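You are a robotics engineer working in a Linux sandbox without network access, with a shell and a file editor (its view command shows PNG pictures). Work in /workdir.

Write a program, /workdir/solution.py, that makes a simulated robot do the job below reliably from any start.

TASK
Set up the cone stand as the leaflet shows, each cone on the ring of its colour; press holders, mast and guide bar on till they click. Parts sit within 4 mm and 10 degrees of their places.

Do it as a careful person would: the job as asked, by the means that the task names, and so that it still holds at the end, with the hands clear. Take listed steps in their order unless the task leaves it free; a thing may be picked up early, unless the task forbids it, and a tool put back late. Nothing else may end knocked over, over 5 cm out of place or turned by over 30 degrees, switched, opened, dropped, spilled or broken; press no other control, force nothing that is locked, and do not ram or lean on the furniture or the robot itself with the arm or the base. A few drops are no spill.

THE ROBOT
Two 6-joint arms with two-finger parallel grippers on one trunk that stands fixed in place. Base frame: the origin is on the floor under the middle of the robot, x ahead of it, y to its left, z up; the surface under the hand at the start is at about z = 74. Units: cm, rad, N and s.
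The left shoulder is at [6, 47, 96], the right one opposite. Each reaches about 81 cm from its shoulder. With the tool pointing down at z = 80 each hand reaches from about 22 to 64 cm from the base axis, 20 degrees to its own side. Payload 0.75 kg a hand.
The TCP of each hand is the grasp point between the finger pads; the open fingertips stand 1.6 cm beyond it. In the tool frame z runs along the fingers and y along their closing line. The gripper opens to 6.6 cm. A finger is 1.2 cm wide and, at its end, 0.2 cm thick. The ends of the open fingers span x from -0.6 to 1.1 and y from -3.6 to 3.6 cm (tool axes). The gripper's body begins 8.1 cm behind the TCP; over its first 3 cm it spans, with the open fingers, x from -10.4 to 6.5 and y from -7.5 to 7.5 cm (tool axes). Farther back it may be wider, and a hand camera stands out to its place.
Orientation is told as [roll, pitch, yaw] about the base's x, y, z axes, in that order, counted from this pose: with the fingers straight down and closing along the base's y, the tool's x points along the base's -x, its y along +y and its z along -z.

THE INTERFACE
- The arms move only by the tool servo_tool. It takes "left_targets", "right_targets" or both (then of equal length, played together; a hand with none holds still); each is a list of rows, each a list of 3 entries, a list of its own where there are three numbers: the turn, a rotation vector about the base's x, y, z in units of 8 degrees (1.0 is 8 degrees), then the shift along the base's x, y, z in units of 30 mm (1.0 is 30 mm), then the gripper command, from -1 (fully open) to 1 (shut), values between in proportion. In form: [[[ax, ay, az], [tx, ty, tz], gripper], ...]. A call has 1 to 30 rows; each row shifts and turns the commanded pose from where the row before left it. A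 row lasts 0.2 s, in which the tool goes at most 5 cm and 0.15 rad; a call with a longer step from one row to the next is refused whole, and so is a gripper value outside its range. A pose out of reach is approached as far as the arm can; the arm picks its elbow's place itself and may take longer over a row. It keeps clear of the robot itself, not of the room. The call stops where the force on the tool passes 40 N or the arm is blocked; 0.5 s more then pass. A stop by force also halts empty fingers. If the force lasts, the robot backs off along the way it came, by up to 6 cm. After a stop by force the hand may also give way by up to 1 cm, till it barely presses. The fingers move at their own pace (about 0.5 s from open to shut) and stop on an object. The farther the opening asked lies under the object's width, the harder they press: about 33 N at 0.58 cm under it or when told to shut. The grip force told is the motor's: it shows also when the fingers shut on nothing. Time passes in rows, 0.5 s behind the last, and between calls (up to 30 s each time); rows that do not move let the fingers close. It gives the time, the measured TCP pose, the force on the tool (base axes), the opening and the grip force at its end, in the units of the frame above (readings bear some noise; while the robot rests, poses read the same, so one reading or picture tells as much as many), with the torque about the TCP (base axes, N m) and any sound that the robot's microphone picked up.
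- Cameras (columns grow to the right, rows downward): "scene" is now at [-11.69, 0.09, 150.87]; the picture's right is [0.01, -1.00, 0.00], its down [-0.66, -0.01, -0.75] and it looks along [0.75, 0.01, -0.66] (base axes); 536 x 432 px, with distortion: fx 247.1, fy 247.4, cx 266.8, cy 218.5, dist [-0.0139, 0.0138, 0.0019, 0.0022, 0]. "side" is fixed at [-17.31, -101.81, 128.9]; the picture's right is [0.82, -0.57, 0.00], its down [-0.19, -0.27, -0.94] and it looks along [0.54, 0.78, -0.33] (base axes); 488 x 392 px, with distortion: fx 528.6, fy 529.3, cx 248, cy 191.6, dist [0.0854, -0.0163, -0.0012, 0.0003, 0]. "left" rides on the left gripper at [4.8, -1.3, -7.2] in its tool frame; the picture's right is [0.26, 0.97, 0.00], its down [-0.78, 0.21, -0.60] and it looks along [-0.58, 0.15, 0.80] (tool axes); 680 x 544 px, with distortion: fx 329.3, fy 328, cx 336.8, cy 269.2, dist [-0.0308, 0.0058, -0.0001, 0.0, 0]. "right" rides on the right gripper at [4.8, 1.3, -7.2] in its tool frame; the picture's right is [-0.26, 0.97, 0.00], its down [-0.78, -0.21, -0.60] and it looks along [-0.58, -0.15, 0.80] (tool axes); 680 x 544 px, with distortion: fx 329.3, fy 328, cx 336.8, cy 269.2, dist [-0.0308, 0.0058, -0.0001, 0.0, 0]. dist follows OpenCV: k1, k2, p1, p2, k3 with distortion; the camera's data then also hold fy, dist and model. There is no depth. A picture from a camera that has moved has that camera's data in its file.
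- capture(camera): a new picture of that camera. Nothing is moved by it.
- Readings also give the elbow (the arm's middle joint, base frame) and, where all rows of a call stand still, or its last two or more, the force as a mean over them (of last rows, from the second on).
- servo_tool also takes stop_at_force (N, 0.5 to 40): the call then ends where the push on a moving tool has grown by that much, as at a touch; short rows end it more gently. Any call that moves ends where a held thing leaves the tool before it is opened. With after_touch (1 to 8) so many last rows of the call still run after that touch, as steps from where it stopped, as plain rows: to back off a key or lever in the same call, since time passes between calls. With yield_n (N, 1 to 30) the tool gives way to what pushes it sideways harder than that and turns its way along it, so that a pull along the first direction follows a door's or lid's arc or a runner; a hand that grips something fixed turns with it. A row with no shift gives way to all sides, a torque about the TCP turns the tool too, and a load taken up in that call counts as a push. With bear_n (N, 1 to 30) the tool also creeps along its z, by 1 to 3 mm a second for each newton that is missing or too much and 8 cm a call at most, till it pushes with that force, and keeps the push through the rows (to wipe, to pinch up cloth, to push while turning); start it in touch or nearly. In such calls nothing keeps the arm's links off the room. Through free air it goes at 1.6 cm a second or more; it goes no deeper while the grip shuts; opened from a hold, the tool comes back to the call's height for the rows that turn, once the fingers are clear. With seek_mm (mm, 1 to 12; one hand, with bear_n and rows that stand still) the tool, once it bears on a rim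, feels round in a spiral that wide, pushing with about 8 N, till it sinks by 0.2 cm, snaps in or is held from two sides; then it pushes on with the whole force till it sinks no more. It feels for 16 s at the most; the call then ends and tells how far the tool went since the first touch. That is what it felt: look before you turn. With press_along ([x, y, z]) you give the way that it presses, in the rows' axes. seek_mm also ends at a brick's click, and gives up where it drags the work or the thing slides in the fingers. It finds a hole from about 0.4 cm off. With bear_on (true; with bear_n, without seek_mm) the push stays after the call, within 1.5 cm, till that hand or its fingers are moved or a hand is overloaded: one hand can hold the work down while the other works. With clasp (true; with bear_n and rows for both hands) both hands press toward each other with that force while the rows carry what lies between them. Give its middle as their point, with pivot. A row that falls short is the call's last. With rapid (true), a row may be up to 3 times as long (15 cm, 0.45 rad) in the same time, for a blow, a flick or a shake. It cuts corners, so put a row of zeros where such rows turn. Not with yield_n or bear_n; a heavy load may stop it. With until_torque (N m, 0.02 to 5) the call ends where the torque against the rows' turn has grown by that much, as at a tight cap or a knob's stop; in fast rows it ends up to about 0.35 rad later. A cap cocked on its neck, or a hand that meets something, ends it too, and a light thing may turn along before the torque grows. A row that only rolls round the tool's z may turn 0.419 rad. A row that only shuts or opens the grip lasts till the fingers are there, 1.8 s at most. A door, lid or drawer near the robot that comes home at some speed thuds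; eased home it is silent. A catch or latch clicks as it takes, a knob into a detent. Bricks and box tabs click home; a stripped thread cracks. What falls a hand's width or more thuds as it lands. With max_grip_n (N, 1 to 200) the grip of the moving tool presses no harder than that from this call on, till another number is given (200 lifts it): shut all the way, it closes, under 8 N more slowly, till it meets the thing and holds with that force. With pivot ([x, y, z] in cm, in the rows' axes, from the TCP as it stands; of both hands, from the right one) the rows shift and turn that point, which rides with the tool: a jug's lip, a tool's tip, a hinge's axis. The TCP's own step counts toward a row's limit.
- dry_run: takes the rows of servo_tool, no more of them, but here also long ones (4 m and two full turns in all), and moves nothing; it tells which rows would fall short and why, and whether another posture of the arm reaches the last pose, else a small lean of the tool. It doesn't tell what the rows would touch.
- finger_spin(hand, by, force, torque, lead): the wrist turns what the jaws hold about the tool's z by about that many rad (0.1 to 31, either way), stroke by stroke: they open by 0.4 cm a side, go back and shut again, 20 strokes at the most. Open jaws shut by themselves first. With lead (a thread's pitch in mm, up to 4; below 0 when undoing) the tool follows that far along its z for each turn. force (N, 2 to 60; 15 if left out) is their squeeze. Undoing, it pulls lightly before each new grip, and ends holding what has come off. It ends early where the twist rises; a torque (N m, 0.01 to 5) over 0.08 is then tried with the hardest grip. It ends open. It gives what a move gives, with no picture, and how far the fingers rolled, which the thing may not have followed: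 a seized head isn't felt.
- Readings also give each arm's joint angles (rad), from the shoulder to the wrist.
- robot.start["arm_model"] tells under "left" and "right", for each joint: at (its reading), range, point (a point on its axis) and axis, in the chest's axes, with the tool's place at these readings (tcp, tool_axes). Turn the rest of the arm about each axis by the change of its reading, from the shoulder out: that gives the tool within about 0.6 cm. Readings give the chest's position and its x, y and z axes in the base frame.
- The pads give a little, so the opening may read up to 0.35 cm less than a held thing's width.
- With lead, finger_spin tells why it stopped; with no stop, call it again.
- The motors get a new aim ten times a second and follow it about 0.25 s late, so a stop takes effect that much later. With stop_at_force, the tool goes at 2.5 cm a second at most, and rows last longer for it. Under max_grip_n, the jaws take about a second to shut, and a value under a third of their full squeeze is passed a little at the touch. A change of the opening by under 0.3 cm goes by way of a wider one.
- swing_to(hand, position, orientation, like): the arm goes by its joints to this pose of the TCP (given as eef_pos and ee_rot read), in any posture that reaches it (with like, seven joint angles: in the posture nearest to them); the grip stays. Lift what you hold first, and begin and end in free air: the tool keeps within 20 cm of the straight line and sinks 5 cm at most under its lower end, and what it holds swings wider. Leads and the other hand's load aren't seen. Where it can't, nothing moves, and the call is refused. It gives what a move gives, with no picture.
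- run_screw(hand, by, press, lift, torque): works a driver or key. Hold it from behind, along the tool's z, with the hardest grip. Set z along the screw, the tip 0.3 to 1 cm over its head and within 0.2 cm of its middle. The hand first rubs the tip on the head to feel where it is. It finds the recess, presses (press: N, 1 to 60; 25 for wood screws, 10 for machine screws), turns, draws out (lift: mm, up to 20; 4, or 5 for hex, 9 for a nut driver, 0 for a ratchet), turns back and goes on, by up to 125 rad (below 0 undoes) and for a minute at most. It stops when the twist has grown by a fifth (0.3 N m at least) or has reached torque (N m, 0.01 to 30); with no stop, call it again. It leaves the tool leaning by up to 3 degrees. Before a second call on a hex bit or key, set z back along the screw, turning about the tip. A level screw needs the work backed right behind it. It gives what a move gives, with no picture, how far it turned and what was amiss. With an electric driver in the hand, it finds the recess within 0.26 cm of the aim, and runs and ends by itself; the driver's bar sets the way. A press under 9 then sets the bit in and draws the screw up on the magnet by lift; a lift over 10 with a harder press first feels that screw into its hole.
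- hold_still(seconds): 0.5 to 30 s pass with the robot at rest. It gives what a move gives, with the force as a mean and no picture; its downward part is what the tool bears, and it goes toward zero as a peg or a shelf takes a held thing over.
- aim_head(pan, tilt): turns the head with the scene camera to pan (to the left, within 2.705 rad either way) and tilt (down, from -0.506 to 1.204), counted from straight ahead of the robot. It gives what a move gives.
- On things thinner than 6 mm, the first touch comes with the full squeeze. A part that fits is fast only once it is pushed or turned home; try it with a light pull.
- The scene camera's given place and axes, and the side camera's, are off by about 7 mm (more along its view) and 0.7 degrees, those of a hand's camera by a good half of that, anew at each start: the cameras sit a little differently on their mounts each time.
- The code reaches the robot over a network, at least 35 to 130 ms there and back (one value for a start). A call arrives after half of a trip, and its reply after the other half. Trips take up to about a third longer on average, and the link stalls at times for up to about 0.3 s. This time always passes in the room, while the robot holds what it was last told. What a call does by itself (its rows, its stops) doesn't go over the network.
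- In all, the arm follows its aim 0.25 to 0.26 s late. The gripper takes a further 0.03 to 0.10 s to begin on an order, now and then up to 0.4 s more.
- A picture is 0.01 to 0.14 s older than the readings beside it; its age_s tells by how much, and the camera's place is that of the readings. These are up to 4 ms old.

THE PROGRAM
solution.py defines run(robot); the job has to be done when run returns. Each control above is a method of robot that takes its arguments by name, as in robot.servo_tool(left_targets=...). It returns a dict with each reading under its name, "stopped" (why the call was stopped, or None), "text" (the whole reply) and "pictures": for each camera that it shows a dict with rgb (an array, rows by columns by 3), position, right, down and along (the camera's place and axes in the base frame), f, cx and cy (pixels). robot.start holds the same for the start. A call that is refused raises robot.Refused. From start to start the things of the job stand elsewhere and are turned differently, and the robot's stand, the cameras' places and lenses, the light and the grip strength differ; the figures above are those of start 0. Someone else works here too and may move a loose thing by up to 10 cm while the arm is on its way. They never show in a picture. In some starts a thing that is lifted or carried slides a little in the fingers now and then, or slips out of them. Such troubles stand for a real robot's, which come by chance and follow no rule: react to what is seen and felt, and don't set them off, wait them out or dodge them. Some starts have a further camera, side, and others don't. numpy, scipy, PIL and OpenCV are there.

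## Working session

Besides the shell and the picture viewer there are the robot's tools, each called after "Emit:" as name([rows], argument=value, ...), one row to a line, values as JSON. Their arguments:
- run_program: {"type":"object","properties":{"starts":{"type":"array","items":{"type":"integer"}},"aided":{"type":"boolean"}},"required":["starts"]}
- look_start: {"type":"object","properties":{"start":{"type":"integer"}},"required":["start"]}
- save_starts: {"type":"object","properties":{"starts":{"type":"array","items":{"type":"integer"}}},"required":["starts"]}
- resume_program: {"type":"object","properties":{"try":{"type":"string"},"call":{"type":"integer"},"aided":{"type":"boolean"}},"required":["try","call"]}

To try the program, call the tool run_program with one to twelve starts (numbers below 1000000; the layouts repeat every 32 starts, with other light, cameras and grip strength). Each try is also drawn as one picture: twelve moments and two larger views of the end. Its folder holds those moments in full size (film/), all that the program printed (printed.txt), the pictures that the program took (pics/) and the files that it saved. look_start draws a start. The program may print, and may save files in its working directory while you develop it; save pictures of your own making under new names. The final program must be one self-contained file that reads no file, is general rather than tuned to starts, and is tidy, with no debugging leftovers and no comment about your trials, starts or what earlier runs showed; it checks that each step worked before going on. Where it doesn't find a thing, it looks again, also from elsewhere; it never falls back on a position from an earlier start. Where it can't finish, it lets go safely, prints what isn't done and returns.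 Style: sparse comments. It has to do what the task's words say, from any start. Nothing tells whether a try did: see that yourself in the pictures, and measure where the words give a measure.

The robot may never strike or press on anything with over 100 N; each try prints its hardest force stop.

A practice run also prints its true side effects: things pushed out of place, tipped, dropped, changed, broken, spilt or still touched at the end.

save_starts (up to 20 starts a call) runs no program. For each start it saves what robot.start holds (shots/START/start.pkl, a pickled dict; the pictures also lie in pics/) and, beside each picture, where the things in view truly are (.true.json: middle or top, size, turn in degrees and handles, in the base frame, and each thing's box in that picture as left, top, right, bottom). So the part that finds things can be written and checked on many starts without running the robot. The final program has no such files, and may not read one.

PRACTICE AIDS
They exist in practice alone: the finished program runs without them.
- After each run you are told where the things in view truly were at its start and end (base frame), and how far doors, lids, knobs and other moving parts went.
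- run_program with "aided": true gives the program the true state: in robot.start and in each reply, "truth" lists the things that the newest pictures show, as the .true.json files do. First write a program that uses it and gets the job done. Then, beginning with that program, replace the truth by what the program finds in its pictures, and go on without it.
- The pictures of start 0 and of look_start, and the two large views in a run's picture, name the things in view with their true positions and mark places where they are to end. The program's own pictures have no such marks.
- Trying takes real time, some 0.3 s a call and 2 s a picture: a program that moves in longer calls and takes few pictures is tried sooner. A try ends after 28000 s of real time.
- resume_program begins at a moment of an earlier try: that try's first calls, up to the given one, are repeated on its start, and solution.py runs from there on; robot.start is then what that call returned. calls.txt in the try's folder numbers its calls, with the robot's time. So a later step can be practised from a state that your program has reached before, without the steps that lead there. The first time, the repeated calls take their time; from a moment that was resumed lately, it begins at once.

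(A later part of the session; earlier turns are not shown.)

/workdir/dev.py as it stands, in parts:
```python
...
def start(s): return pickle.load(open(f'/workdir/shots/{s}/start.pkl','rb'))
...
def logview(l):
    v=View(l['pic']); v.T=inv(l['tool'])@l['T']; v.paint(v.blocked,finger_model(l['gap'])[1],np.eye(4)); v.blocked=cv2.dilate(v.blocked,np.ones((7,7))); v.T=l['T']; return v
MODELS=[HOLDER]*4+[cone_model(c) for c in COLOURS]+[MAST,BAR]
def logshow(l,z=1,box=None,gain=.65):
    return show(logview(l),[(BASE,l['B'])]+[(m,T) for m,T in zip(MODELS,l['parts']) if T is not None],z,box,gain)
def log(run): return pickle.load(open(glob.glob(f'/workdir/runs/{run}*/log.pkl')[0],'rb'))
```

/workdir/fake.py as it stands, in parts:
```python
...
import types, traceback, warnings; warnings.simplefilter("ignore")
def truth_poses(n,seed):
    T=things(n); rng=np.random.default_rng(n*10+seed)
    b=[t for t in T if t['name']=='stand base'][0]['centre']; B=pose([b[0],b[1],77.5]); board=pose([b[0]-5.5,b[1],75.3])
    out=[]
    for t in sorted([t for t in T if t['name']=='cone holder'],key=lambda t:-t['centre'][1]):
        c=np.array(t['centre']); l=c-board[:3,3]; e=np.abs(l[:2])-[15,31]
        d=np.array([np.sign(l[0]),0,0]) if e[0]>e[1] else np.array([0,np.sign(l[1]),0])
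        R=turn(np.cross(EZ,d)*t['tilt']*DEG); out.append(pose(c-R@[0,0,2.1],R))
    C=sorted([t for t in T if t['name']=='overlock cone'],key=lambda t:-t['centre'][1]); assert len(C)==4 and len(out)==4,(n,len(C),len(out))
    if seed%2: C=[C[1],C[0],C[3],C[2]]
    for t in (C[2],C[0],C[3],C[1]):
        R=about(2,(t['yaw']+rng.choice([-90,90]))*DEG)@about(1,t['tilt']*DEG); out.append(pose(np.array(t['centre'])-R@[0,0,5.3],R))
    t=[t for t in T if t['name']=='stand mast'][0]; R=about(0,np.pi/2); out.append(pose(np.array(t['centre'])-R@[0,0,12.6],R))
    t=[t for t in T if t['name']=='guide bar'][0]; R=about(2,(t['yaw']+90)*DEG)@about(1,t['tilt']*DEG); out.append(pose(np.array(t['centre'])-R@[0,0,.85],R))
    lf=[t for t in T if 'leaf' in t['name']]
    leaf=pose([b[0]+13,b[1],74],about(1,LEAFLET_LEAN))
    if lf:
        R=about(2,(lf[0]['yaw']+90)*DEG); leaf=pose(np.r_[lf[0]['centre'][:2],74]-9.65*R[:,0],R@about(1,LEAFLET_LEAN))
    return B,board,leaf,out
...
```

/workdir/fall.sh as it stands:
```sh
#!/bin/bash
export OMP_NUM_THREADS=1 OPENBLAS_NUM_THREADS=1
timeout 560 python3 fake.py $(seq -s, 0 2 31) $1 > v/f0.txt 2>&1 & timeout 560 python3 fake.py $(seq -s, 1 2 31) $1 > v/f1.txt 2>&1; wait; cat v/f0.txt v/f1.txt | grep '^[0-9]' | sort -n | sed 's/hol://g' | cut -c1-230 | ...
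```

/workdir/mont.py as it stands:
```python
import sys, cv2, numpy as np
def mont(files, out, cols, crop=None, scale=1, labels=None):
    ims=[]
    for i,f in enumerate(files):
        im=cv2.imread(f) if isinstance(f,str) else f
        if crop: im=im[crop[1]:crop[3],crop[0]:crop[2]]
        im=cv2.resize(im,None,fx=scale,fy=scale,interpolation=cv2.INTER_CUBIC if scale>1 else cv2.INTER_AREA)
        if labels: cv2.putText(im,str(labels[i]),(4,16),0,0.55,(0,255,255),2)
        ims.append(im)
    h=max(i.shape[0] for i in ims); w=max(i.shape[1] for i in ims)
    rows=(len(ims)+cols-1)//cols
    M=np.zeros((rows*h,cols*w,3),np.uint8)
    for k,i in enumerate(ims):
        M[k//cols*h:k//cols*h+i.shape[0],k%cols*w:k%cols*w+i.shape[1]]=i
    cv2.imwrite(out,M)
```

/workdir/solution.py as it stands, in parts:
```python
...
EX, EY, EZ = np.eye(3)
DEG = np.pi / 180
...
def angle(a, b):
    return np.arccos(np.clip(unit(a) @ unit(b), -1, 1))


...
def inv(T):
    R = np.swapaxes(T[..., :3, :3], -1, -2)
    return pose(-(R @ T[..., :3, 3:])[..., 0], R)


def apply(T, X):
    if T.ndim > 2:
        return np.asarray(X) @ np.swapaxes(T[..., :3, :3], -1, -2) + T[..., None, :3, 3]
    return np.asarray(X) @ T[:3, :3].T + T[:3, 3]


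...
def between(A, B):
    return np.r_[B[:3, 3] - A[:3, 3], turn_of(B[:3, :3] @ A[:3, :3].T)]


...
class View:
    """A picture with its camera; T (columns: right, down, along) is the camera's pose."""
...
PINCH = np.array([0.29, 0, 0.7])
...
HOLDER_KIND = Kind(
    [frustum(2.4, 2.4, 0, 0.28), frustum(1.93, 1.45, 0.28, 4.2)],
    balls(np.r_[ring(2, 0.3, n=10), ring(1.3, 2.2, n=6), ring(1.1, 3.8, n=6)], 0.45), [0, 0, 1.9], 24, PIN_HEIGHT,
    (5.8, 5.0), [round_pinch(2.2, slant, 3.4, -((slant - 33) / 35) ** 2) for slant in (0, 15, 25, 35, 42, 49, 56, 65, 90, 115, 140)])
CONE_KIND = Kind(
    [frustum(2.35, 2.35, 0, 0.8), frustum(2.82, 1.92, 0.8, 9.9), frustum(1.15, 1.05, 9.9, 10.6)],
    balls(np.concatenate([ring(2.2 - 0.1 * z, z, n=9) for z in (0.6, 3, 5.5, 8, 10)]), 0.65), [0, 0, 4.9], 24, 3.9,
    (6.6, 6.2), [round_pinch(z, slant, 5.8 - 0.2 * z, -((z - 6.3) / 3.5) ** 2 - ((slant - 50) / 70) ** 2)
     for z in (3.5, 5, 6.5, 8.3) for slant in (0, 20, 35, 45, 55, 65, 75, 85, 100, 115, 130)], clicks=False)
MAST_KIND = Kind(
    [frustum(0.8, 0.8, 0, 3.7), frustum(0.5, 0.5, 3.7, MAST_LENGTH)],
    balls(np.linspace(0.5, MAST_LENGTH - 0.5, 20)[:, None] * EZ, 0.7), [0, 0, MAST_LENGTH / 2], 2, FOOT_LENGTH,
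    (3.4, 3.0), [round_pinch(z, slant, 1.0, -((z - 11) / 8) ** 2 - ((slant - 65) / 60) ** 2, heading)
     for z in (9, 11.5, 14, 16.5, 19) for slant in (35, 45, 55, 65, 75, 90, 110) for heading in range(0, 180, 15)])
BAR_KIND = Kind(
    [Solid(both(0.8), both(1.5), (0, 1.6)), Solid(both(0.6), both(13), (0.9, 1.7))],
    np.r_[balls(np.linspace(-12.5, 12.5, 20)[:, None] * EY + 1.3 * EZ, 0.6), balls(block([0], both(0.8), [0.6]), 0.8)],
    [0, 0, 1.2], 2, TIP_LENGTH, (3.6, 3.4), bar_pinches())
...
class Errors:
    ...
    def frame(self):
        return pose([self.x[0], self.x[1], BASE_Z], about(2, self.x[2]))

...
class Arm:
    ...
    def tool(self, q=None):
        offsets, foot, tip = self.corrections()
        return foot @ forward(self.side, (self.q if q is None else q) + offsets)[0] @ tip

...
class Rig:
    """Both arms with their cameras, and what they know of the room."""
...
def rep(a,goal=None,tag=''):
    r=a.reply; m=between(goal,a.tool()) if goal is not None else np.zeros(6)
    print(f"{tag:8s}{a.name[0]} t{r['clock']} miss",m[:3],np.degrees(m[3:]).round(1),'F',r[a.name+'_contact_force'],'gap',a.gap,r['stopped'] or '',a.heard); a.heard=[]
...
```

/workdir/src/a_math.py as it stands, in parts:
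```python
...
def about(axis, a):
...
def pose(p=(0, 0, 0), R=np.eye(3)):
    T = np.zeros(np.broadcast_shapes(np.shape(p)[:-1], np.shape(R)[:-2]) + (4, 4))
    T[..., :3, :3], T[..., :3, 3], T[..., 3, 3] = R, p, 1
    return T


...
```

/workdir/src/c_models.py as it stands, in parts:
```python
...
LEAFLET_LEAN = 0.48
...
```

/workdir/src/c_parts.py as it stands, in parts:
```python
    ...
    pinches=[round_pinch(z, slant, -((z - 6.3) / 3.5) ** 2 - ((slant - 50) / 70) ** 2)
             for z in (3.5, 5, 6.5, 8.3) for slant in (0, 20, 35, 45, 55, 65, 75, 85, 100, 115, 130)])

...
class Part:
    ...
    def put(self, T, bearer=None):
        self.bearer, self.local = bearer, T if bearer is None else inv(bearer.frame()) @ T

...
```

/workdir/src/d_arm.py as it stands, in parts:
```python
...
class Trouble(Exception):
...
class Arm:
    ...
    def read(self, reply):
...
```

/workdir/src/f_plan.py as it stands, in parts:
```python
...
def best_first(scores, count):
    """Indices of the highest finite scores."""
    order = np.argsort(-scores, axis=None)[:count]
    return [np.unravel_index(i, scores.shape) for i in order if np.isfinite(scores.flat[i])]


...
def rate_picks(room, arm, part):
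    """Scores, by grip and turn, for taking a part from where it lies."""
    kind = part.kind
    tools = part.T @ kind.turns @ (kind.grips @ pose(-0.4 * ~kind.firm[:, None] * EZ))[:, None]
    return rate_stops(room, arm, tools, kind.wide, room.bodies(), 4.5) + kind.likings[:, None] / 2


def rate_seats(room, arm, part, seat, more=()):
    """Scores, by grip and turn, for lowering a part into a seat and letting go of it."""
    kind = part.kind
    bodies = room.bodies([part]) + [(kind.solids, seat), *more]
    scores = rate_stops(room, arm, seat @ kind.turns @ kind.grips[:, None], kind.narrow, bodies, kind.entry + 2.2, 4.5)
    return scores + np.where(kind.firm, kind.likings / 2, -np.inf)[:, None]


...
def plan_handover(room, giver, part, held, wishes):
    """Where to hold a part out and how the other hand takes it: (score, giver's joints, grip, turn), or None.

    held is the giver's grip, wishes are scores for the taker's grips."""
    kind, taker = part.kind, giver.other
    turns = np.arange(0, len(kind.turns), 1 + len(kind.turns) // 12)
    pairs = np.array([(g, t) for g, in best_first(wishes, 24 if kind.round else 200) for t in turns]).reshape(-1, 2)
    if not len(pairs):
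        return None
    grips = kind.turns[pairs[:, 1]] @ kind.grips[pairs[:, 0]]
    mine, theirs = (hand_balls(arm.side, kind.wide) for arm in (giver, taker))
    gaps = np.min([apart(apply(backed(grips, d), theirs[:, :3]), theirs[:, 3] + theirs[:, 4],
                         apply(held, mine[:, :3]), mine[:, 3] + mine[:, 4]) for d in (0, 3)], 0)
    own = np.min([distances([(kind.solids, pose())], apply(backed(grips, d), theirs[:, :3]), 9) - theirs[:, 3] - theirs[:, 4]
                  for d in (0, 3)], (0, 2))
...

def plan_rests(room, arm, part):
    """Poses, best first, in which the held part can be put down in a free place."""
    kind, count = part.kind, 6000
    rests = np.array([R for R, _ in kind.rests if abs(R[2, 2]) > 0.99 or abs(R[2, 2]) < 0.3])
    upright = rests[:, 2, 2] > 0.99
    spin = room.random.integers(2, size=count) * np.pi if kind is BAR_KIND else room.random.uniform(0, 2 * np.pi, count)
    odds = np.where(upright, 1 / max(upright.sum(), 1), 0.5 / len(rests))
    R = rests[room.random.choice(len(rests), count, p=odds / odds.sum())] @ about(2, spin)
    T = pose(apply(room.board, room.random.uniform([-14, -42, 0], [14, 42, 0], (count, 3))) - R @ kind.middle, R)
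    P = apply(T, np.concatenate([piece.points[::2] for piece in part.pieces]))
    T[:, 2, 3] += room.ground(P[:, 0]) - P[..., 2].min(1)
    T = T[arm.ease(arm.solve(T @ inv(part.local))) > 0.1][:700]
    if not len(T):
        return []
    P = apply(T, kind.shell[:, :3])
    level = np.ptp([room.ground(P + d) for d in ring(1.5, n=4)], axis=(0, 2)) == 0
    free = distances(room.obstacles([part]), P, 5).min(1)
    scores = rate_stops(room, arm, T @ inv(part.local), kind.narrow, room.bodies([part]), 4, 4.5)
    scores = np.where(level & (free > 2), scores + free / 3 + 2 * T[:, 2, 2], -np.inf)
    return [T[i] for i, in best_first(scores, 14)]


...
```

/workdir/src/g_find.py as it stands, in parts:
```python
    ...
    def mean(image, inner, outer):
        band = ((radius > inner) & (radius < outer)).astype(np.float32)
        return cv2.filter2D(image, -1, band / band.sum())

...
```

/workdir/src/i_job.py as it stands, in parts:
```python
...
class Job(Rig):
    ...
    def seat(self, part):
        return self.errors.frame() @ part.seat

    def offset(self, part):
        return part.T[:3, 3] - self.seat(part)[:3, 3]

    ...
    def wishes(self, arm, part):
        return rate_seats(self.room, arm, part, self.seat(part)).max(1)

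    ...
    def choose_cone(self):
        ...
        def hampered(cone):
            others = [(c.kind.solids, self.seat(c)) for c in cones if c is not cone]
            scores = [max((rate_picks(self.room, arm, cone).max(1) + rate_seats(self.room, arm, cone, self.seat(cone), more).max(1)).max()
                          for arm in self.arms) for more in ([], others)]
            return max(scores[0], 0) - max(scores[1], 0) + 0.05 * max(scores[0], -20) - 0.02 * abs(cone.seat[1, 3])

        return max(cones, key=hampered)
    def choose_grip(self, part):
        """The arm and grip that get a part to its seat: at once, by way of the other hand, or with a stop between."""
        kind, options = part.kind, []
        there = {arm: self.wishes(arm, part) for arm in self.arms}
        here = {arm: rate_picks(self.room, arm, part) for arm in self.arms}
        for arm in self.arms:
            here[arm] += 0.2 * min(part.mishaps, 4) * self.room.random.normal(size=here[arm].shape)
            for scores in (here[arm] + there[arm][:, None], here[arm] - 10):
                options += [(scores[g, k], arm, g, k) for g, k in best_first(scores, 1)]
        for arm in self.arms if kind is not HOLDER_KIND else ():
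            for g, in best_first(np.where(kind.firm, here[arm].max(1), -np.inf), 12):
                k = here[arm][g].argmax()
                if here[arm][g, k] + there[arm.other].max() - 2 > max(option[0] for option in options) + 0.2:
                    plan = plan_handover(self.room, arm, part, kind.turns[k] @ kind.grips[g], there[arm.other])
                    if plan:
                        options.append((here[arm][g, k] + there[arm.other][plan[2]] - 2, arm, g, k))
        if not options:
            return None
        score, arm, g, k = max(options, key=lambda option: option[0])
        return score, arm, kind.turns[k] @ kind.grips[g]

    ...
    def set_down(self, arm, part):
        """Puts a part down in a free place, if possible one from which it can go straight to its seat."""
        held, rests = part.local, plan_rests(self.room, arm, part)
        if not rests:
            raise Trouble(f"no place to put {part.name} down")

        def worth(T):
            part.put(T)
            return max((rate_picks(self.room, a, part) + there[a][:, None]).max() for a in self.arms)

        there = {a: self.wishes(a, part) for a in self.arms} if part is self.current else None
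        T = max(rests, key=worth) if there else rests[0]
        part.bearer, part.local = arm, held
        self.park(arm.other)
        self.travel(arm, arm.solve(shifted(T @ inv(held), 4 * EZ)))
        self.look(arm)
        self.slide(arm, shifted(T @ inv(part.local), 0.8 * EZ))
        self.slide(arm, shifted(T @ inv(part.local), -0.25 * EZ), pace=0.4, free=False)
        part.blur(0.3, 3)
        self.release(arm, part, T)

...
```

View /workdir/v/a.png

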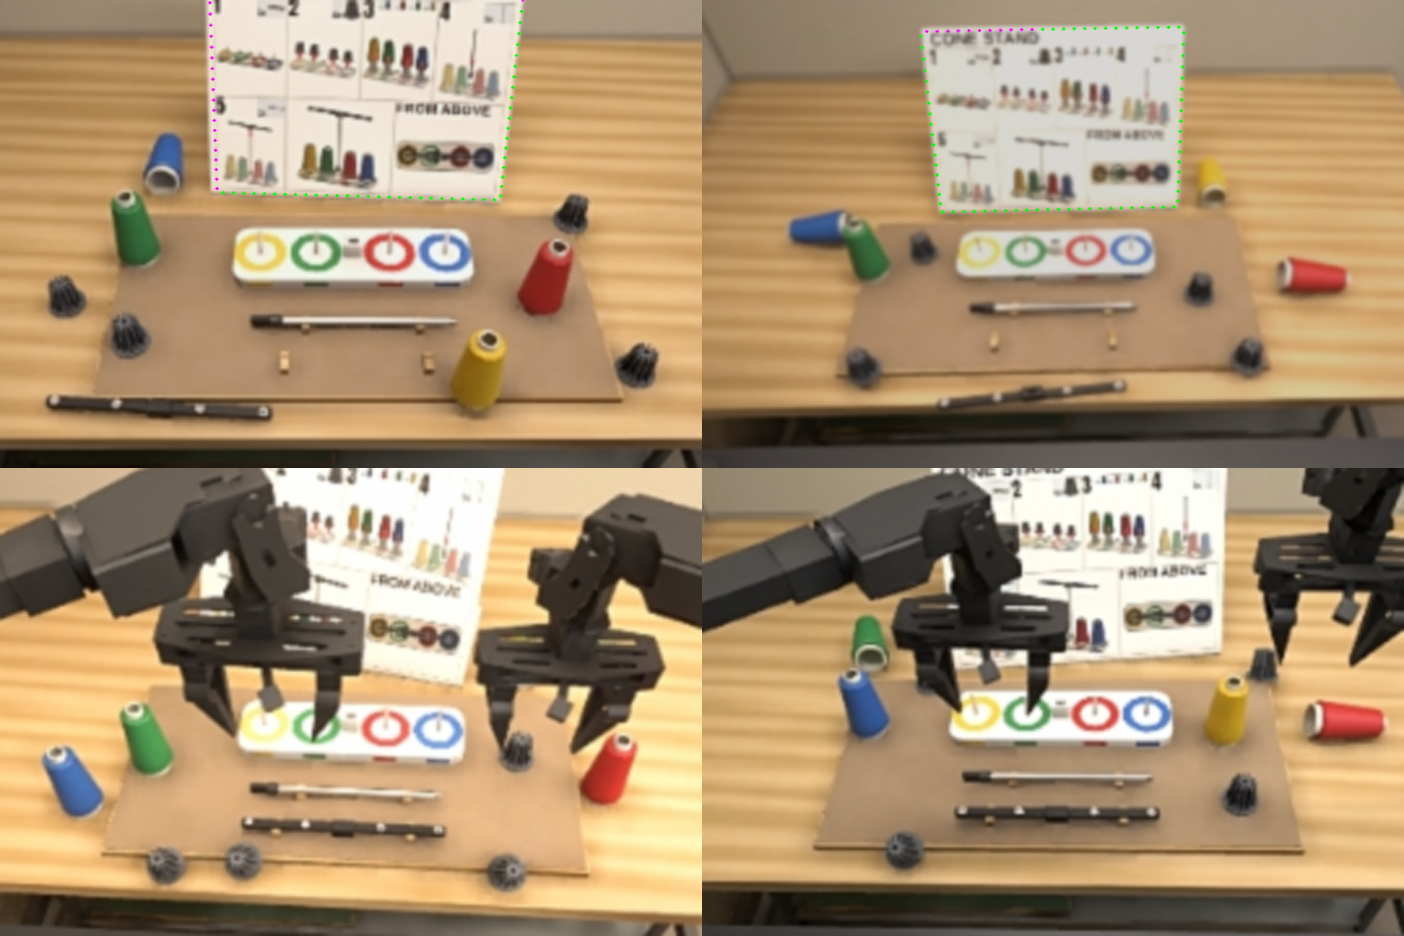

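```bash
cd /workdir; cat > ed.py <<'E'
def sub(f,a,b):
    s=open(f).read(); assert s.count(a)==1,(f,s.count(a),a[:60]); open(f,'w').write(s.replace(a,b))
E
python3 - <<'E'
from ed import sub
sub('fake.py',"R=about(2,(t['yaw']+rng.choice([-90,90]))*DEG)@about(1,t['tilt']*DEG); out","R=max((about(2,(t['yaw']+s)*DEG)@about(1,t['tilt']*DEG) for s in (-90,90)),key=lambda R:(R[:2,2]@((t['centre']-board[:3,3])[:2]/[15**2,31**2]))*(1 if seed<2 else rng.normal())); out")
sub('fake.py',"lf=[t for t in T if 'leaf' in t['name']]\n    leaf=pose([b[0]+13,b[1],74],about(1,LEAFLET_LEAN))","lf=[t for t in T if 'cone' in t['name'] and t['size'][0]>35 and 'board' not in t['name']]\n    x,y,a=LEAF.get(n,(15,0,0)); leaf=pose([b[0]+x,b[1]+y,74],about(2,a*DEG)@about(1,LEAFLET_LEAN))")
sub('fake.py',"def truth_poses","LEAF={0:(17,2,-1),4:(14.5,-1.1,-2),6:(18.1,.4,-9),11:(16,6.3,7),14:(17.4,-1.7,8),17:(13.4,-10.8,5),28:(14.1,-1.4,2),29:(13.1,-.2,0),8:(17.5,3,-10),24:(15,-4.5,6),31:(15.5,-10.6,-1),27:(15.5,.3,4),13:(17.5,-1.9,6),2:(16,0,0)}\ndef truth_poses")
sub('src/c_parts.py',"85, 100, 115, 130)])","85, 100, 112, 122, 131, 140)])")
sub('src/f_plan.py',"turns = np.arange(0, len(kind.turns), 1 + len(kind.turns) // 12)","turns = np.arange(0, len(kind.turns), 1 + kind.round)")
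sub('src/f_plan.py',"best_first(wishes, 24 if kind.round else 200)","best_first(wishes, 600 // len(turns))")
sub('src/f_plan.py','''def plan_rests(room, arm, part):
    """Poses, best first, in which the held part can be put down in a free place."""''','''def plan_rests(room, arm, part, taker):
    """Poses, best first, in which the held part can be put down in a free place, within the taker's reach."""''')
sub('src/f_plan.py',"    scores = np.where(level & (free > 2), scores + free / 3 + 2 * T[:, 2, 2], -np.inf)\n","    far = np.maximum(np.linalg.norm(P.mean(1) - taker.shoulder, axis=1) - 58, 0)\n    scores = np.where(level & (free > 2), scores + free / 3 + 2 * T[:, 2, 2] - far / 4, -np.inf)\n")
sub('src/i_job.py','''        held, rests = part.local, plan_rests(self.room, arm, part)
        if not rests:
            raise Trouble(f"no place to put {part.name} down")

        def worth(T):
            part.put(T)
            return max((rate_picks(self.room, a, part) + there[a][:, None]).max() for a in self.arms)

        there = {a: self.wishes(a, part) for a in self.arms} if part is self.current else None
        T = max(rests, key=worth) if there else rests[0]
        part.bearer, part.local = arm, held
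''','''        there = {a: self.wishes(a, part) for a in self.arms} if part is self.current else {arm: np.zeros(1)}
        held, rests = part.local, plan_rests(self.room, arm, part, max(there, key=lambda a: there[a].max() + (a is arm)))
        if not rests:
            raise Trouble(f"no place to put {part.name} down")

        def worth(T):
            part.put(T)
            return max((rate_picks(self.room, a, part) + there[a][:, None]).max() for a in there)

        T = max(rests, key=worth)
        part.bearer, part.local = arm, held
''')
sub('src/i_job.py','''            scores = [max((rate_picks(self.room, arm, cone).max(1) + rate_seats(self.room, arm, cone, self.seat(cone), more).max(1)).max()
                          for arm in self.arms) for more in ([], others)]
            return max(scores[0], 0) - max(scores[1], 0) + 0.05 * max(scores[0], -20) - 0.02 * abs(cone.seat[1, 3])
''','''            here, scores = np.array([rate_picks(self.room, arm, cone).max(1) for arm in self.arms]), []
            for more in ([], others):
                there = np.array([rate_seats(self.room, arm, cone, self.seat(cone), more).max(1) for arm in self.arms])
                scores.append(max((here + there).max(), here.max() + there.max() - 2.5, -1))
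            return 1.05 * scores[0] - scores[1] - 0.02 * abs(cone.seat[1, 3])
''')
sub('src/i_job.py',"-np.inf), 12):","-np.inf), 48):")
E
./fall.sh 0
```

```text
0 [58.   0.5] OK   L5.4 R5.2 L5.2 R5.1 red:R5.4 gre:L5.2 blu:L3.1 HAND yel:R2.9 HAND mas:R3.5 gui:L2.0 HAND | (0.3, 'take left the guide bar') sim 488 cpu 9
1 [43.  -9.5] OK   L5.4 R5.4 R5.4 R5.4 gre:L5.4 red:R5.4 yel:R4.1 blu:L3.1 HAND mas:R4.4 gui:R4.7 | (-0.04, 'insert right the guide bar') sim 444 cpu 13
2 [53.  -4.5] OK   L5.4 R5.4 R5.4 L5.2 gre:L5.4 red:R5.1 blu:L2.8 HAND yel:R2.2 HAND mas:R4.6 gui:R3.2 | (0.28, 'take right the guide bar') sim 477 cpu 8
3 [48.   5.5] OK   R5.4 L5.4 L5.4 R5.4 red:R5.3 gre:L5.3 blu:L5.1 yel:R2.8 HAND mas:R4.6 gui:L3.7 | (0.25, 'take left the guide bar') sim 451 cpu 8
4 [53.  -4.5] OK   R5.4 L5.4 R5.4 L5.3 gre:L5.4 red:R5.3 yel:L5.2 blu:L1.6 HAND mas:R4.6 gui:L0.9 | (0.36, 'take right the mast') sim 428 cpu 9
5 [48.   0.5] OK   R5.4 L5.4 L5.4 R5.4 yel:R5.0 blu:L5.1 red:R5.3 gre:L2.4 HAND mas:R4.6 gui:L4.1 | (0.36, 'take right the mast') sim 439 cpu 9
6 [58.   0.5] OK   R5.4 L5.4 L5.1 R5.1 red:R5.4 gre:L5.2 blu:L2.9 HAND yel:R2.9 HAND mas:R3.5 gui:R1.7 HAND | (0.28, 'take right the guide bar') sim 507 cpu 9
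7 [53.   5.5] OK   L5.4 L5.4 R5.4 R5.2 blu:L5.2 gre:L5.2 red:R5.2 yel:R2.9 HAND mas:R4.0 gui:L3.7 | (0.34, 'take right the mast') sim 437 cpu 9
8 [53.   5.5] OK   R5.4 L5.4 L5.4 R5.2 blu:L5.2 gre:L5.4 red:R5.2 yel:R0.3 HAND mas:R4.0 gui:L3.7 | (0.01, 'take right the yellow cone') sim 446 cpu 9
9 [53.  -9.5] OK   L5.3 R5.4 R5.4 R5.3 gre:L4.8 red:R5.3 yel:R5.1 blu:L3.3 HAND mas:R4.6 gui:R3.7 | (0.27, 'take right the blue cone arm') sim 419 cpu 8
10 [48.  -9.5] OK   R5.4 L5.4 R5.4 R5.4 gre:L5.3 red:R5.4 yel:R5.3 blu:R5.3 mas:R4.6 gui:R4.3 | (-0.03, 'insert right the guide bar') sim 403 cpu 9
11 [58.  -4.5] OK   R5.3 L5.3 R4.7 L4.8 yel:R4.9 red:R4.9 gre:L4.7 blu:R5.1 mas:R4.2 gui:R1.9 | (0.34, 'take right the mast') sim 419 cpu 10
12 [53.  -4.5] OK   R5.4 L5.4 R5.4 L5.3 yel:R5.1 gre:L5.3 red:R5.1 blu:L2.9 HAND mas:R4.6 gui:R3.1 | (0.28, 'take right the guide bar') sim 454 cpu 8
13 [53.   5.5] OK   R5.4 L5.4 L5.4 R5.2 blu:L5.2 gre:L5.3 yel:L5.2 red:R1.7 HAND mas:R4.0 gui:L3.4 | (0.31, 'take left the guide bar') sim 437 cpu 7
14 [58.   5.5] OK   L5.4 L5.4 R5.0 R4.4 blu:L4.9 gre:L5.4 red:R4.6 yel:L5.2 mas:L2.2 gui:L1.7 HAND | (0.28, 'take left the guide bar') sim 449 cpu 12
15 [53.   0.5] OK   L5.4 R5.4 L5.4 R5.3 blu:L4.9 gre:L5.4 red:R5.3 yel:L4.9 mas:R4.5 gui:R-9.7 DOWN gui:R2.9 | (-0.21, 'take right the guide bar') sim 457 cpu 15
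16 [53.   0.5] OK   R5.4 L5.4 R5.4 L5.4 blu:L4.9 yel:R4.7 gre:L5.3 red:R5.2 mas:R4.5 gui:L2.8 | (0.31, 'take left the guide bar') sim 415 cpu 8
17 [53.   0.5] OK   R5.4 R5.4 L5.4 L5.4 blu:L4.9 yel:R4.7 gre:L5.3 red:R5.3 mas:R4.5 gui:L-9.0 DOWN gui:L3.1 | (0.16, 'take left the guide bar') sim 435 cpu 15
18 [53.   5.5] OK   L5.4 L5.4 R5.4 R4.9 blu:L5.2 gre:L5.3 red:R5.2 yel:L5.0 mas:R4.0 gui:L3.7 | (0.34, 'take right the mast') sim 398 cpu 7
19 [53.   5.5] OK   L5.4 L5.4 R5.3 R4.1 blu:L5.2 gre:L5.3 red:R5.2 yel:L5.2 mas:R4.0 gui:L3.7 | (0.34, 'take right the mast') sim 406 cpu 7
20 [48.   0.5] OK   L5.4 R5.4 L5.4 R5.4 blu:L5.1 gre:L5.4 red:R5.3 yel:L5.4 mas:R4.6 gui:L2.7 | (-0.01, 'insert left the guide bar') sim 412 cpu 9
21 [58.   0.5] OK   R5.4 L5.4 L5.2 R5.1 red:R5.3 gre:L5.3 blu:R4.8 yel:R3.0 HAND mas:R3.5 gui:L2.0 HAND | (0.27, 'take left the yellow cone arm') sim 460 cpu 8
22 [53.  -4.5] OK   R5.4 L5.4 R5.4 L5.3 yel:R5.1 red:R5.3 gre:L5.3 blu:L3.1 HAND mas:R4.6 gui:R3.5 | (0.36, 'take right the mast') sim 432 cpu 9
23 [53.   5.5] OK   L5.4 R5.5 L5.3 L5.3 blu:L5.2 gre:L5.3 red:R5.2 yel:L5.2 mas:R4.0 gui:L3.7 | (0.34, 'take right the mast') sim 407 cpu 7
24 [53.   5.5] OK   L5.4 R5.4 L5.4 R4.8 blu:L5.2 red:R5.0 gre:L1.6 HAND yel:R3.1 HAND mas:R4.0 gui:L3.7 | (0.34, 'take right the mast') sim 459 cpu 8
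25 [53.   0.5] OK   L5.4 R5.4 L5.4 R5.4 blu:L4.9 gre:L5.4 red:R5.3 yel:L4.9 mas:R4.5 gui:L2.8 | (0.31, 'take left the guide bar') sim 409 cpu 7
26 [53.  -4.5] OK   L5.4 R5.4 L5.2 R5.3 yel:R5.1 red:R5.3 gre:L5.3 blu:L3.1 HAND mas:R4.6 gui:L-9.2 DOWN gui:R2.1 | (0.15, 'take left the guide bar') sim 461 cpu 8
27 [53.   5.5] OK   L5.4 L5.4 R5.4 R5.2 blu:L5.2 gre:L5.3 red:R5.0 yel:R2.0 HAND mas:R4.0 gui:L3.7 | (0.34, 'take right the mast') sim 442 cpu 9
28 [53.  10.5] OK   R5.3 L5.4 L5.3 L5.4 red:R5.3 gre:L5.3 blu:L5.2 yel:R0.4 HAND mas:L3.4 gui:L-9.4 DOWN gui:L3.9 | (-0.07, 'take left the guide bar') sim 453 cpu 8
29 [53.   5.5] FAIL L5.4 R5.4 L5.4 R5.2 blu:L5.2 red:R5.0 gre:L2.2 HAND yel:NONE yel:NONE yel:NONE yel:NONE yel:NONE yel:NONE yel:NONE yel:NONE | (0.58, 'insert left a holder') sim 313 cpu 8
30 [53.   5.5] OK   L5.4 L5.4 R5.4 R5.2 blu:L5.2 gre:L5.3 red:R5.2 yel:R3.1 HAND mas:R4.0 gui:L3.7 | (0.34, 'take right the mast') sim 441 cpu 8
31 [48.   5.5] OK   L5.4 R5.4 L5.4 R5.4 red:R5.3 yel:R4.5 gre:L5.3 blu:L2.7 HAND mas:R4.6 gui:L4.2 | (-0.01, 'insert left the guide bar') sim 446 cpu 11
```

```bash
cd /workdir; cat > xlib.py <<'E'


import pickle, time, traceback, builtins
np.set_printoptions(precision=2,suppress=True,linewidth=170)
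LOG=[]; T0=time.time(); SPENT={}; TXT=[]
def say(*a): TXT.append(' '.join(map(str,a)))
def print(*a): say(*a); builtins.print(*a)
class Spy:
    def __init__(s,r): s._r=r; s.start=r.start; s.Refused=r.Refused; s.last=r.start.get('truth') or []; s.cap=None; s.n=0; s.clock=0; s.fmax=0
    def __getattr__(s,n):
        f=getattr(s._r,n)
        def g(**k):
            t=time.time(); rep=f(**k); s.last=rep.get('truth') or s.last; s.n+=1; SPENT[n]=SPENT.get(n,0)+time.time()-t; s.clock=rep.get('clock',s.clock)
            if n=='capture': s.cap=rep
            for h in ('left','right'):
                if h+'_contact_force' in rep: s.fmax=max(s.fmax,np.linalg.norm(rep[h+'_contact_force']))
            if rep.get('heard') or rep.get('stopped'): say('    >> heard',rep.get('heard'),'stopped',rep.get('stopped'))
            if any('out of reach' in key for key in rep): say('    >> out of reach')
            return rep
        return g
def tr(rig,name,near=None):
    c=[t for t in rig.robot.last if name in t['name']]
    if not c: return None
    t=c[0] if near is None else min(c,key=lambda t:np.linalg.norm(np.array(t['centre'])-near))
    return t['centre'],t['tilt'],t['yaw']
def trp(rig,part):
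    if not part.known: return 'unknown'
    n,m={HOLDER_KIND:('holder',2.1),CONE_KIND:('overlock',5.3),MAST_KIND:('mast',12.6),BAR_KIND:('bar',.85)}[part.kind]
    c=apply(part.T,[0,0,m]); t=tr(rig,n,c); b=tr(rig,'stand base'); tilt=round(np.degrees(angle(part.T[:3,2],EZ)))
    if not t: return f'est {c} tilt {tilt}'
    s=f'true {t[0]} tilt {t[1]}/{tilt} err {c-t[0]}'
    return s+(f' base {b[0][:2]} {b[2]} err {rig.errors.x[:2]-b[0][:2]}' if b else '')
def short(p): return p.name.split()[1][:3]
def snap(self,arm,v,cam):
    LOG.append(dict(cam=cam,pic=dict(self.robot.cap['pictures'][cam]),T=v.T,gain=v.gain,tool=arm and arm.tool(),gap=arm and arm.gap,truth=self.robot.last,B=self.errors.frame(),
        parts=[p.T if p.known else None for p in self.parts],arms=[(a.q,a.gap,a.tool(),a.mount) for a in self.arms],x=self.errors.x.copy(),cov=self.errors.cov.copy(),board=self.room.board,leaflet=self.room.leaflet,call=self.robot.n))
_look=Rig.look; _measure=Rig.measure; _search_model=search_model; FITS=[]
def search_model(*a):
    f=_search_model(*a); FITS.append(f); return f
def measure(self,part,view,arm,doubts):
    FITS.clear(); r=_measure(self,part,view,arm,doubts)
    if r is not None:
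        f=max(FITS,key=lambda f:f.support); self.told.append(f"{short(part)}{'+' if r else '-' if part.known else ' LOST'}{f.support:.2f}"[:-3].replace('0.','')+f'{f.support:.2f}'[1:])
    return r
def look(self,arm,*wanted):
    W=arm.tool(); t0=time.process_time(); self.told=[]; before=[(p.T if p.known else None,p.cov) for p in self.parts]; v=_look(self,arm,*wanted); m=between(W,arm.tool())
    say('  look',len(LOG),arm.name,'base',v.base,np.linalg.norm(m[:3]).round(2),np.degrees(np.linalg.norm(m[3:])).round(1),' '.join(self.told),f'{time.process_time()-t0:.1f}s')
    for p in self.parts:
        if p in wanted or p.bearer in self.arms: say('       ',short(p),trp(self,p))
    snap(self,arm,v,arm.name); LOG[-1]['before']=before
    return v
Rig.look=look; Rig.measure=measure
_overview=Rig.overview
def overview(self,*a):
    v=_overview(self,*a); say('  look',len(LOG),'scene'); snap(self,None,v,'scene'); return v
Rig.overview=overview
_identify=Rig.identify
def identify(self,view,arm):
    old=[p for p in self.parts if p.known]; _identify(self,view,arm)
    for p in self.parts:
        if p.known and p not in old: say('      new',short(p),trp(self,p).split(' base')[0])
Rig.identify=identify
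def trace(cls,name,after=None):
    f=getattr(cls,name)
    def g(self,*a,**k):
        d=' '.join(x.name for x in a if hasattr(x,'name'))
        if not after: say(f'[{self.robot.n} t{self.robot.clock:.0f} r{time.time()-T0:.0f}] {name} {d}')
        try: r=f(self,*a,**k)
        except Trouble: raise
        except Exception:
            if name=='step': print(traceback.format_exc())
            raise
        if after:
            s=after(self,r,*a)
            if s: say(f'    {name} {d}:',s)
        return r
    setattr(cls,name,g)
def held(s,r,arm,*a):
    near=arm.load and arm.load.seat is not None and np.linalg.norm(s.offset(arm.load))<7
    return f"F {arm.reply[arm.name+'_contact_force']} gap {arm.gap}"+(f' off {s.offset(arm.load)} '+(trp(s,arm.load) if s.robot.last else '') if near else '')
for n in ('take','hand_over','insert','set_down','search','find_base','inspect','review','finish'): trace(Job,n)
for n in ('slide','centre','press'): trace(Job,n,held)
trace(Job,'step',lambda s,r:'')
trace(Job,'choose_grip',lambda s,r,p:r and f'{r[0]:.2f} {r[1].name} pinch {apply(r[2],PINCH)} z {r[2][:3,2]} toolz {(p.T@r[2])[:3,2]}')
_run=run
def run(robot):
    spy=Spy(robot)
    try: _run(spy)
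    finally:
        for l in LOG: l['pic']['rgb']=cv2.imencode('.png',np.asarray(l['pic']['rgb']))[1]
        pickle.dump(LOG,open('log.pkl','wb')); print(f'sim {spy.clock:.0f} real {time.time()-T0:.0f} cpu {time.process_time():.0f} looks {len(LOG)} fmax {spy.fmax:.0f}'); open('trace.txt','w').write('\n'.join(TXT)+'\n')
E
cat > mk.sh <<'E'
#!/bin/bash
# mk.sh -> traced build; mk.sh final -> plain build
if [ "$1" = final ]; then cat src/*.py > solution.py; else cat src/*.py xlib.py $1 > solution.py; fi
python3 -c "import ast;ast.parse(open('solution.py').read())"
E
python3 - <<'E'
from ed import sub
sub('dev.py',"def log(run): return pickle.load(open(glob.glob(f'/workdir/runs/{run}*/log.pkl')[0],'rb'))","""def log(run):
    L=pickle.load(open(glob.glob(f'/workdir/runs/{run}*/log.pkl')[0],'rb'))
    for l in L:
        if 'pic' in l and l['pic']['rgb'].ndim<3: l['pic']['rgb']=cv2.imdecode(l['pic']['rgb'],1)
    return L""")
sub('dev.py',"    v=View(l['pic']); v.T=inv(l['tool'])","    v=View(l['pic'],l.get('gain',1.))\n    if l['tool'] is None: v.T=l['T']; return v\n    v.T=inv(l['tool'])")
sub('dev.py',"if T is not None],z,box,gain)","if T is not None],z,box,gain,flip=l['tool'] is not None)")
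E
./mk.sh
```

```text
(no output)
```

Emit:
run_program(starts=[0], aided=true)

```text
start 0: the program ran to its end; ended at 148 s after 66 calls; force stops 0; side effects: ts holder2 is still touched; picture: runs/015_start0/film.png
truly, at the start (base frame, cm): overlock cone middle [43.2, -35.3, 79.3], turned 91.0 degrees; overlock cone middle [52.7, 30.9, 80.6], turned -54.0 degrees; overlock cone middle [54.6, -34.8, 79.3], turned 179.0 degrees; overlock cone middle [40.7, 39.7, 76.3], turned -165.0 degrees; cone holder middle [64.0, 32.7, 77.0], turned -106.0 degrees; cone holder middle [41.8, 21.5, 77.4], turned 23.0 degrees; cone holder middle [42.5, -24.0, 77.4], turned -57.0 degrees; cone holder middle [65.0, -27.4, 77.4], turned -111.0 degrees; stand mast middle [47.5, 0.6, 76.6], turned -116.0 degrees; guide bar middle [41.7, 0.5, 76.3], turned -90.0 degrees; cone stand board middle [52.5, 0.5, 75.3], turned -90.0 degrees; stand base middle [58.0, 0.5, 78.3], turned -90.0 degrees
truly, at the end (base frame, cm): overlock cone middle [43.2, -35.3, 79.3], turned 91.0 degrees; overlock cone middle [52.7, 30.9, 80.6], turned -54.0 degrees; overlock cone middle [54.6, -34.8, 79.3], turned 179.0 degrees; overlock cone middle [40.7, 39.7, 76.3], turned -165.0 degrees; cone holder middle [64.0, 32.7, 77.0], turned -106.0 degrees; cone holder middle [41.7, 21.4, 93.3], turned 24.0 degrees; cone holder middle [42.5, -24.0, 77.4], turned -57.0 degrees; cone holder middle [58.0, -11.5, 79.6], turned -85.0 degrees; stand mast middle [47.5, 0.6, 76.6], turned -116.0 degrees; guide bar middle [41.7, 0.5, 76.3], turned -90.0 degrees; cone stand board middle [52.5, 0.5, 75.3], turned -90.0 degrees; stand base middle [58.0, 0.5, 78.3], turned -90.0 degrees
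Trouble: no place to put a holder down
Trouble: no place to put a holder down
Trouble: no place to put a holder down
Trouble: no place to put a holder down
Trouble: no place to put a holder down
Trouble: no place to put a holder down
Trouble: no place to put a holder down
Trouble: no place to put a holder down
Trouble: no place to put a holder down
Trouble: no place to put a holder down
Trouble: no place to put a holder down
Not fitted: a holder, a holder, a holder, the yellow cone, the green cone, the red cone, the blue cone, the mast, the guide bar
sim 146 real 186 cpu 18 looks 24 fmax 12
```

```bash
cd /workdir; cut -c1-210 runs/015*/trace.txt | head -100
```

```text
[0 t0 r0] find_base 
  look 0 scene
  look 1 left base True 1.45 3.2  0.1s
      new hol true [65.0, -27.4, 77.4] tilt 0/1 err [ 0.87 -0.79  0.02]
      new hol true [64.0, 32.7, 77.0] tilt 31/15 err [ 1.14 -1.39  0.63]
  look 2 left base True 0.02 0.2  0.1s
  look 3 right base True 0.7 2.1 hol+0.94 0.2s
      new mas true [47.5, 0.6, 76.6] tilt 90/90 err [ 0.91  0.07 -0.45]
  look 4 right base True 0.21 0.4 mas+0.99 0.1s
[13 t37 r43] search 
  look 5 scene
  look 6 right base True 0.11 0.3 mas+0.88 0.1s
      new gre true [52.7, 30.9, 80.6] tilt 0/1 err [ 0.98 -0.53  0.05]
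  look 7 right base None 0.0 0.0 mas+0.90 0.1s
      new hol true [42.5, -24.0, 77.4] tilt 0/1 err [ 0.8  -0.62  0.08]
      new yel true [43.2, -35.3, 79.3] tilt 0/0 err [ 0.79 -0.5   0.05]
      new red true [54.6, -34.8, 79.3] tilt 0/0 err [ 0.79 -0.55 -0.03]
  look 8 right base True 0.02 0.1 hol+0.89 yel+0.81 red+0.71 0.3s
  look 9 left base None 0.0 0.0 gre+0.74 mas+0.89 0.2s
      new hol true [41.8, 21.5, 77.4] tilt 0/0 err [ 1.05 -0.27  0.07]
      new blu true [40.7, 39.7, 76.3] tilt 96/97 err [ 1.19 -0.31  0.06]
  look 10 left base True 0.24 0.1 hol+0.86 gre+0.80 blu+0.83 0.3s
    choose_grip a holder: 5.20 right pinch [0.  0.  2.2] z [ 0.55 -0.15 -0.82] toolz [ 0.56 -0.13 -0.82]
[28 t80 r89] take right a holder
  look 11 right base None 0.0 0.0 hol+0.89 red+1.00 0.2s
        hol true [65.0, -27.4, 77.4] tilt 0/0 err [ 0.8  -0.36  0.07] base [58.0, 0.5] -90.0 err [ 0.84 -0.4 ]
    slide right: F [1.0, -0.7, 0.4] gap 5.81
    slide right: F [1.6, 1.1, -0.4] gap 5.81
    slide right: F [4.2, 3.0, -2.0] gap 3.47
  look 12 right base None 0.0 0.0 hol+0.91 0.2s
        hol true [64.9, -27.4, 80.9] tilt 1/1 err [ 0.77 -0.38 -0.01] base [58.0, 0.5] -90.0 err [ 0.84 -0.4 ]
[35 t93 r104] insert right a holder
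  look 13 right base True 0.07 0.1 hol+0.96 0.2s
        hol true [58.1, -11.5, 85.3] tilt 1/1 err [ 0.86 -0.43 -0.02] base [58.0, 0.5] -90.0 err [ 0.84 -0.4 ]
    slide right: F [-2.2, -0.7, -1.2] gap 3.47 off [-0.25 -0.41  3.81] true [57.8, -11.9, 83.4] tilt 1/1 err [ 0.79 -0.4   0.01] base [58.0, 0.5] -90.0 err [ 0.84 -0.4 ]
    centre right a holder: F [0.3, 0.8, -0.9] gap 3.47 off [-0.01 -0.05  4.2 ] true [58.0, -11.6, 83.8] tilt 1/1 err [ 0.85 -0.35  0.  ] base [58.0, 0.5] -90.0 err [ 0.84 -0.4 ]
    slide right: F [1.9, 0.6, -2.2] gap 3.47 off [-0.01 -0.01  2.79] true [58.0, -11.5, 82.4] tilt 0/0 err [ 0.81 -0.41 -0.01] base [58.0, 0.5] -90.0 err [ 0.84 -0.4 ]
  look 14 right base True 0.0 0.1 hol+0.90 0.2s
        hol true [58.0, -11.5, 82.4] tilt 0/0 err [ 0.81 -0.41 -0.01] base [58.0, 0.5] -90.0 err [ 0.85 -0.39]
    slide right: F [-4.6, -2.8, 6.1] gap 3.47 off [ 0.06 -0.    0.95] true [58.0, -11.5, 80.6] tilt 1/0 err [ 0.88 -0.39 -0.05] base [58.0, 0.5] -90.0 err [ 0.85 -0.39]
    >> heard snap stopped None
    press right a holder: F [6.2, 4.1, 9.1] gap 3.47 off [-0.02 -0.    0.07] true [58.0, -11.5, 79.6] tilt 1/1 err [ 0.81 -0.41  0.07] base [58.0, 0.5] -90.0 err [ 0.85 -0.39]
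    slide right: F [-2.0, -2.4, 0.2] gap 4.97
    choose_grip a holder: 5.25 left pinch [0.  0.  2.2] z [ 0.15  0.55 -0.82] toolz [ 0.16  0.55 -0.82]
[50 t125 r151] take left a holder
  look 15 left base None 0.0 0.0 hol+0.89 blu LOST0.70 0.3s
        hol true [41.8, 21.5, 77.4] tilt 0/0 err [ 0.8  -0.33 -0.05] base [58.0, 0.5] -90.0 err [ 0.85 -0.39]
    slide left: F [-2.6, 2.4, 0.2] gap 5.79
    slide left: F [0.8, -1.0, 0.1] gap 5.79
    slide left: F [0.6, -2.3, -0.3] gap 3.48
  look 16 left base None 0.0 0.0 hol+0.83 gre LOST0.72 0.3s
        hol true [41.5, 21.5, 81.6] tilt 0/1 err [ 0.89 -0.3  -0.02] base [58.0, 0.5] -90.0 err [ 0.85 -0.39]
[57 t139 r166] hand_over left a holder
[57 t139 r166] set_down left a holder
Trouble: no place to put a holder down
  look 17 left base None 0.0 0.0 hol+0.51 hol+0.92 0.3s
        hol true [41.6, 21.5, 87.5] tilt 1/1 err [ 0.81 -0.29 -0.04] base [58.0, 0.5] -90.0 err [ 0.85 -0.39]
[59 t142 r171] hand_over left a holder
[59 t142 r171] set_down left a holder
Trouble: no place to put a holder down
  look 18 left base None 0.0 0.0 hol+0.63 hol+0.92 0.2s
        hol true [41.6, 21.4, 93.3] tilt 1/1 err [ 0.89 -0.3  -0.06] base [58.0, 0.5] -90.0 err [ 0.85 -0.39]
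[61 t146 r177] hand_over left a holder
[61 t146 r177] set_down left a holder
Trouble: no place to put a holder down
  look 19 left base None 0.0 0.0 hol+0.63 hol+0.92 0.2s
        hol true [41.7, 21.4, 93.3] tilt 1/1 err [ 0.79 -0.3  -0.06] base [58.0, 0.5] -90.0 err [ 0.85 -0.39]
[62 t146 r178] hand_over left a holder
[62 t146 r178] set_down left a holder
Trouble: no place to put a holder down
  look 20 left base None 0.0 0.0 hol+0.66 hol+0.92 0.2s
        hol true [41.7, 21.4, 93.3] tilt 1/1 err [ 0.79 -0.29 -0.07] base [58.0, 0.5] -90.0 err [ 0.85 -0.39]
[63 t146 r180] hand_over left a holder
[63 t146 r180] set_down left a holder
Trouble: no place to put a holder down
  look 21 left base None 0.0 0.0 hol+0.68 hol+0.92 0.2s
        hol true [41.7, 21.4, 93.3] tilt 1/1 err [ 0.79 -0.29 -0.07] base [58.0, 0.5] -90.0 err [ 0.85 -0.39]
[64 t146 r182] hand_over left a holder
[64 t146 r182] set_down left a holder
Trouble: no place to put a holder down
  look 22 left base None 0.0 0.0 hol+0.69 hol+0.92 0.2s
        hol true [41.7, 21.4, 93.3] tilt 1/1 err [ 0.79 -0.29 -0.06] base [58.0, 0.5] -90.0 err [ 0.85 -0.39]
[65 t146 r183] hand_over left a holder
[65 t146 r183] set_down left a holder
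Trouble: no place to put a holder down
  look 23 left base None 0.0 0.0 hol+0.67 hol+0.92 0.2s
        hol true [41.7, 21.4, 93.3] tilt 1/1 err [ 0.79 -0.29 -0.07] base [58.0, 0.5] -90.0 err [ 0.85 -0.39]
[66 t146 r185] hand_over left a holder
[66 t146 r185] set_down left a holder
Trouble: no place to put a holder down
[66 t146 r185] finish 
[66 t146 r185] set_down left a holder
Trouble: no place to put a holder down
[66 t146 r185] set_down left a holder
Trouble: no place to put a holder down
[66 t146 r185] set_down left a holder
Trouble: no place to put a holder down
Not fitted: a holder, a holder, a holder, the yellow cone, the green cone, the red cone, the blue cone, the mast, the guide bar
sim 146 real 186 cpu 18 looks 24 fmax 12
```

```bash
cd /workdir; cat > lv.py <<'E'
from dev import *
L=log(sys.argv[1]); idx=[int(i) for i in sys.argv[2].split(',')]; z=float(sys.argv[3]) if len(sys.argv)>3 else .9
ims=[]
for i in idx:
    l=L[i]
    if 'before' in l: l['parts']=[T if T is not None else b[0] for T,b in zip(l['parts'],l['before'])]
    ims.append(logshow(l,z))
mont(ims,'v/a.png',min(len(ims),3 if z<1 else 2),labels=idx)
E
python3 lv.py 015 15,16,10 .8
```

```text
(no output)
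```

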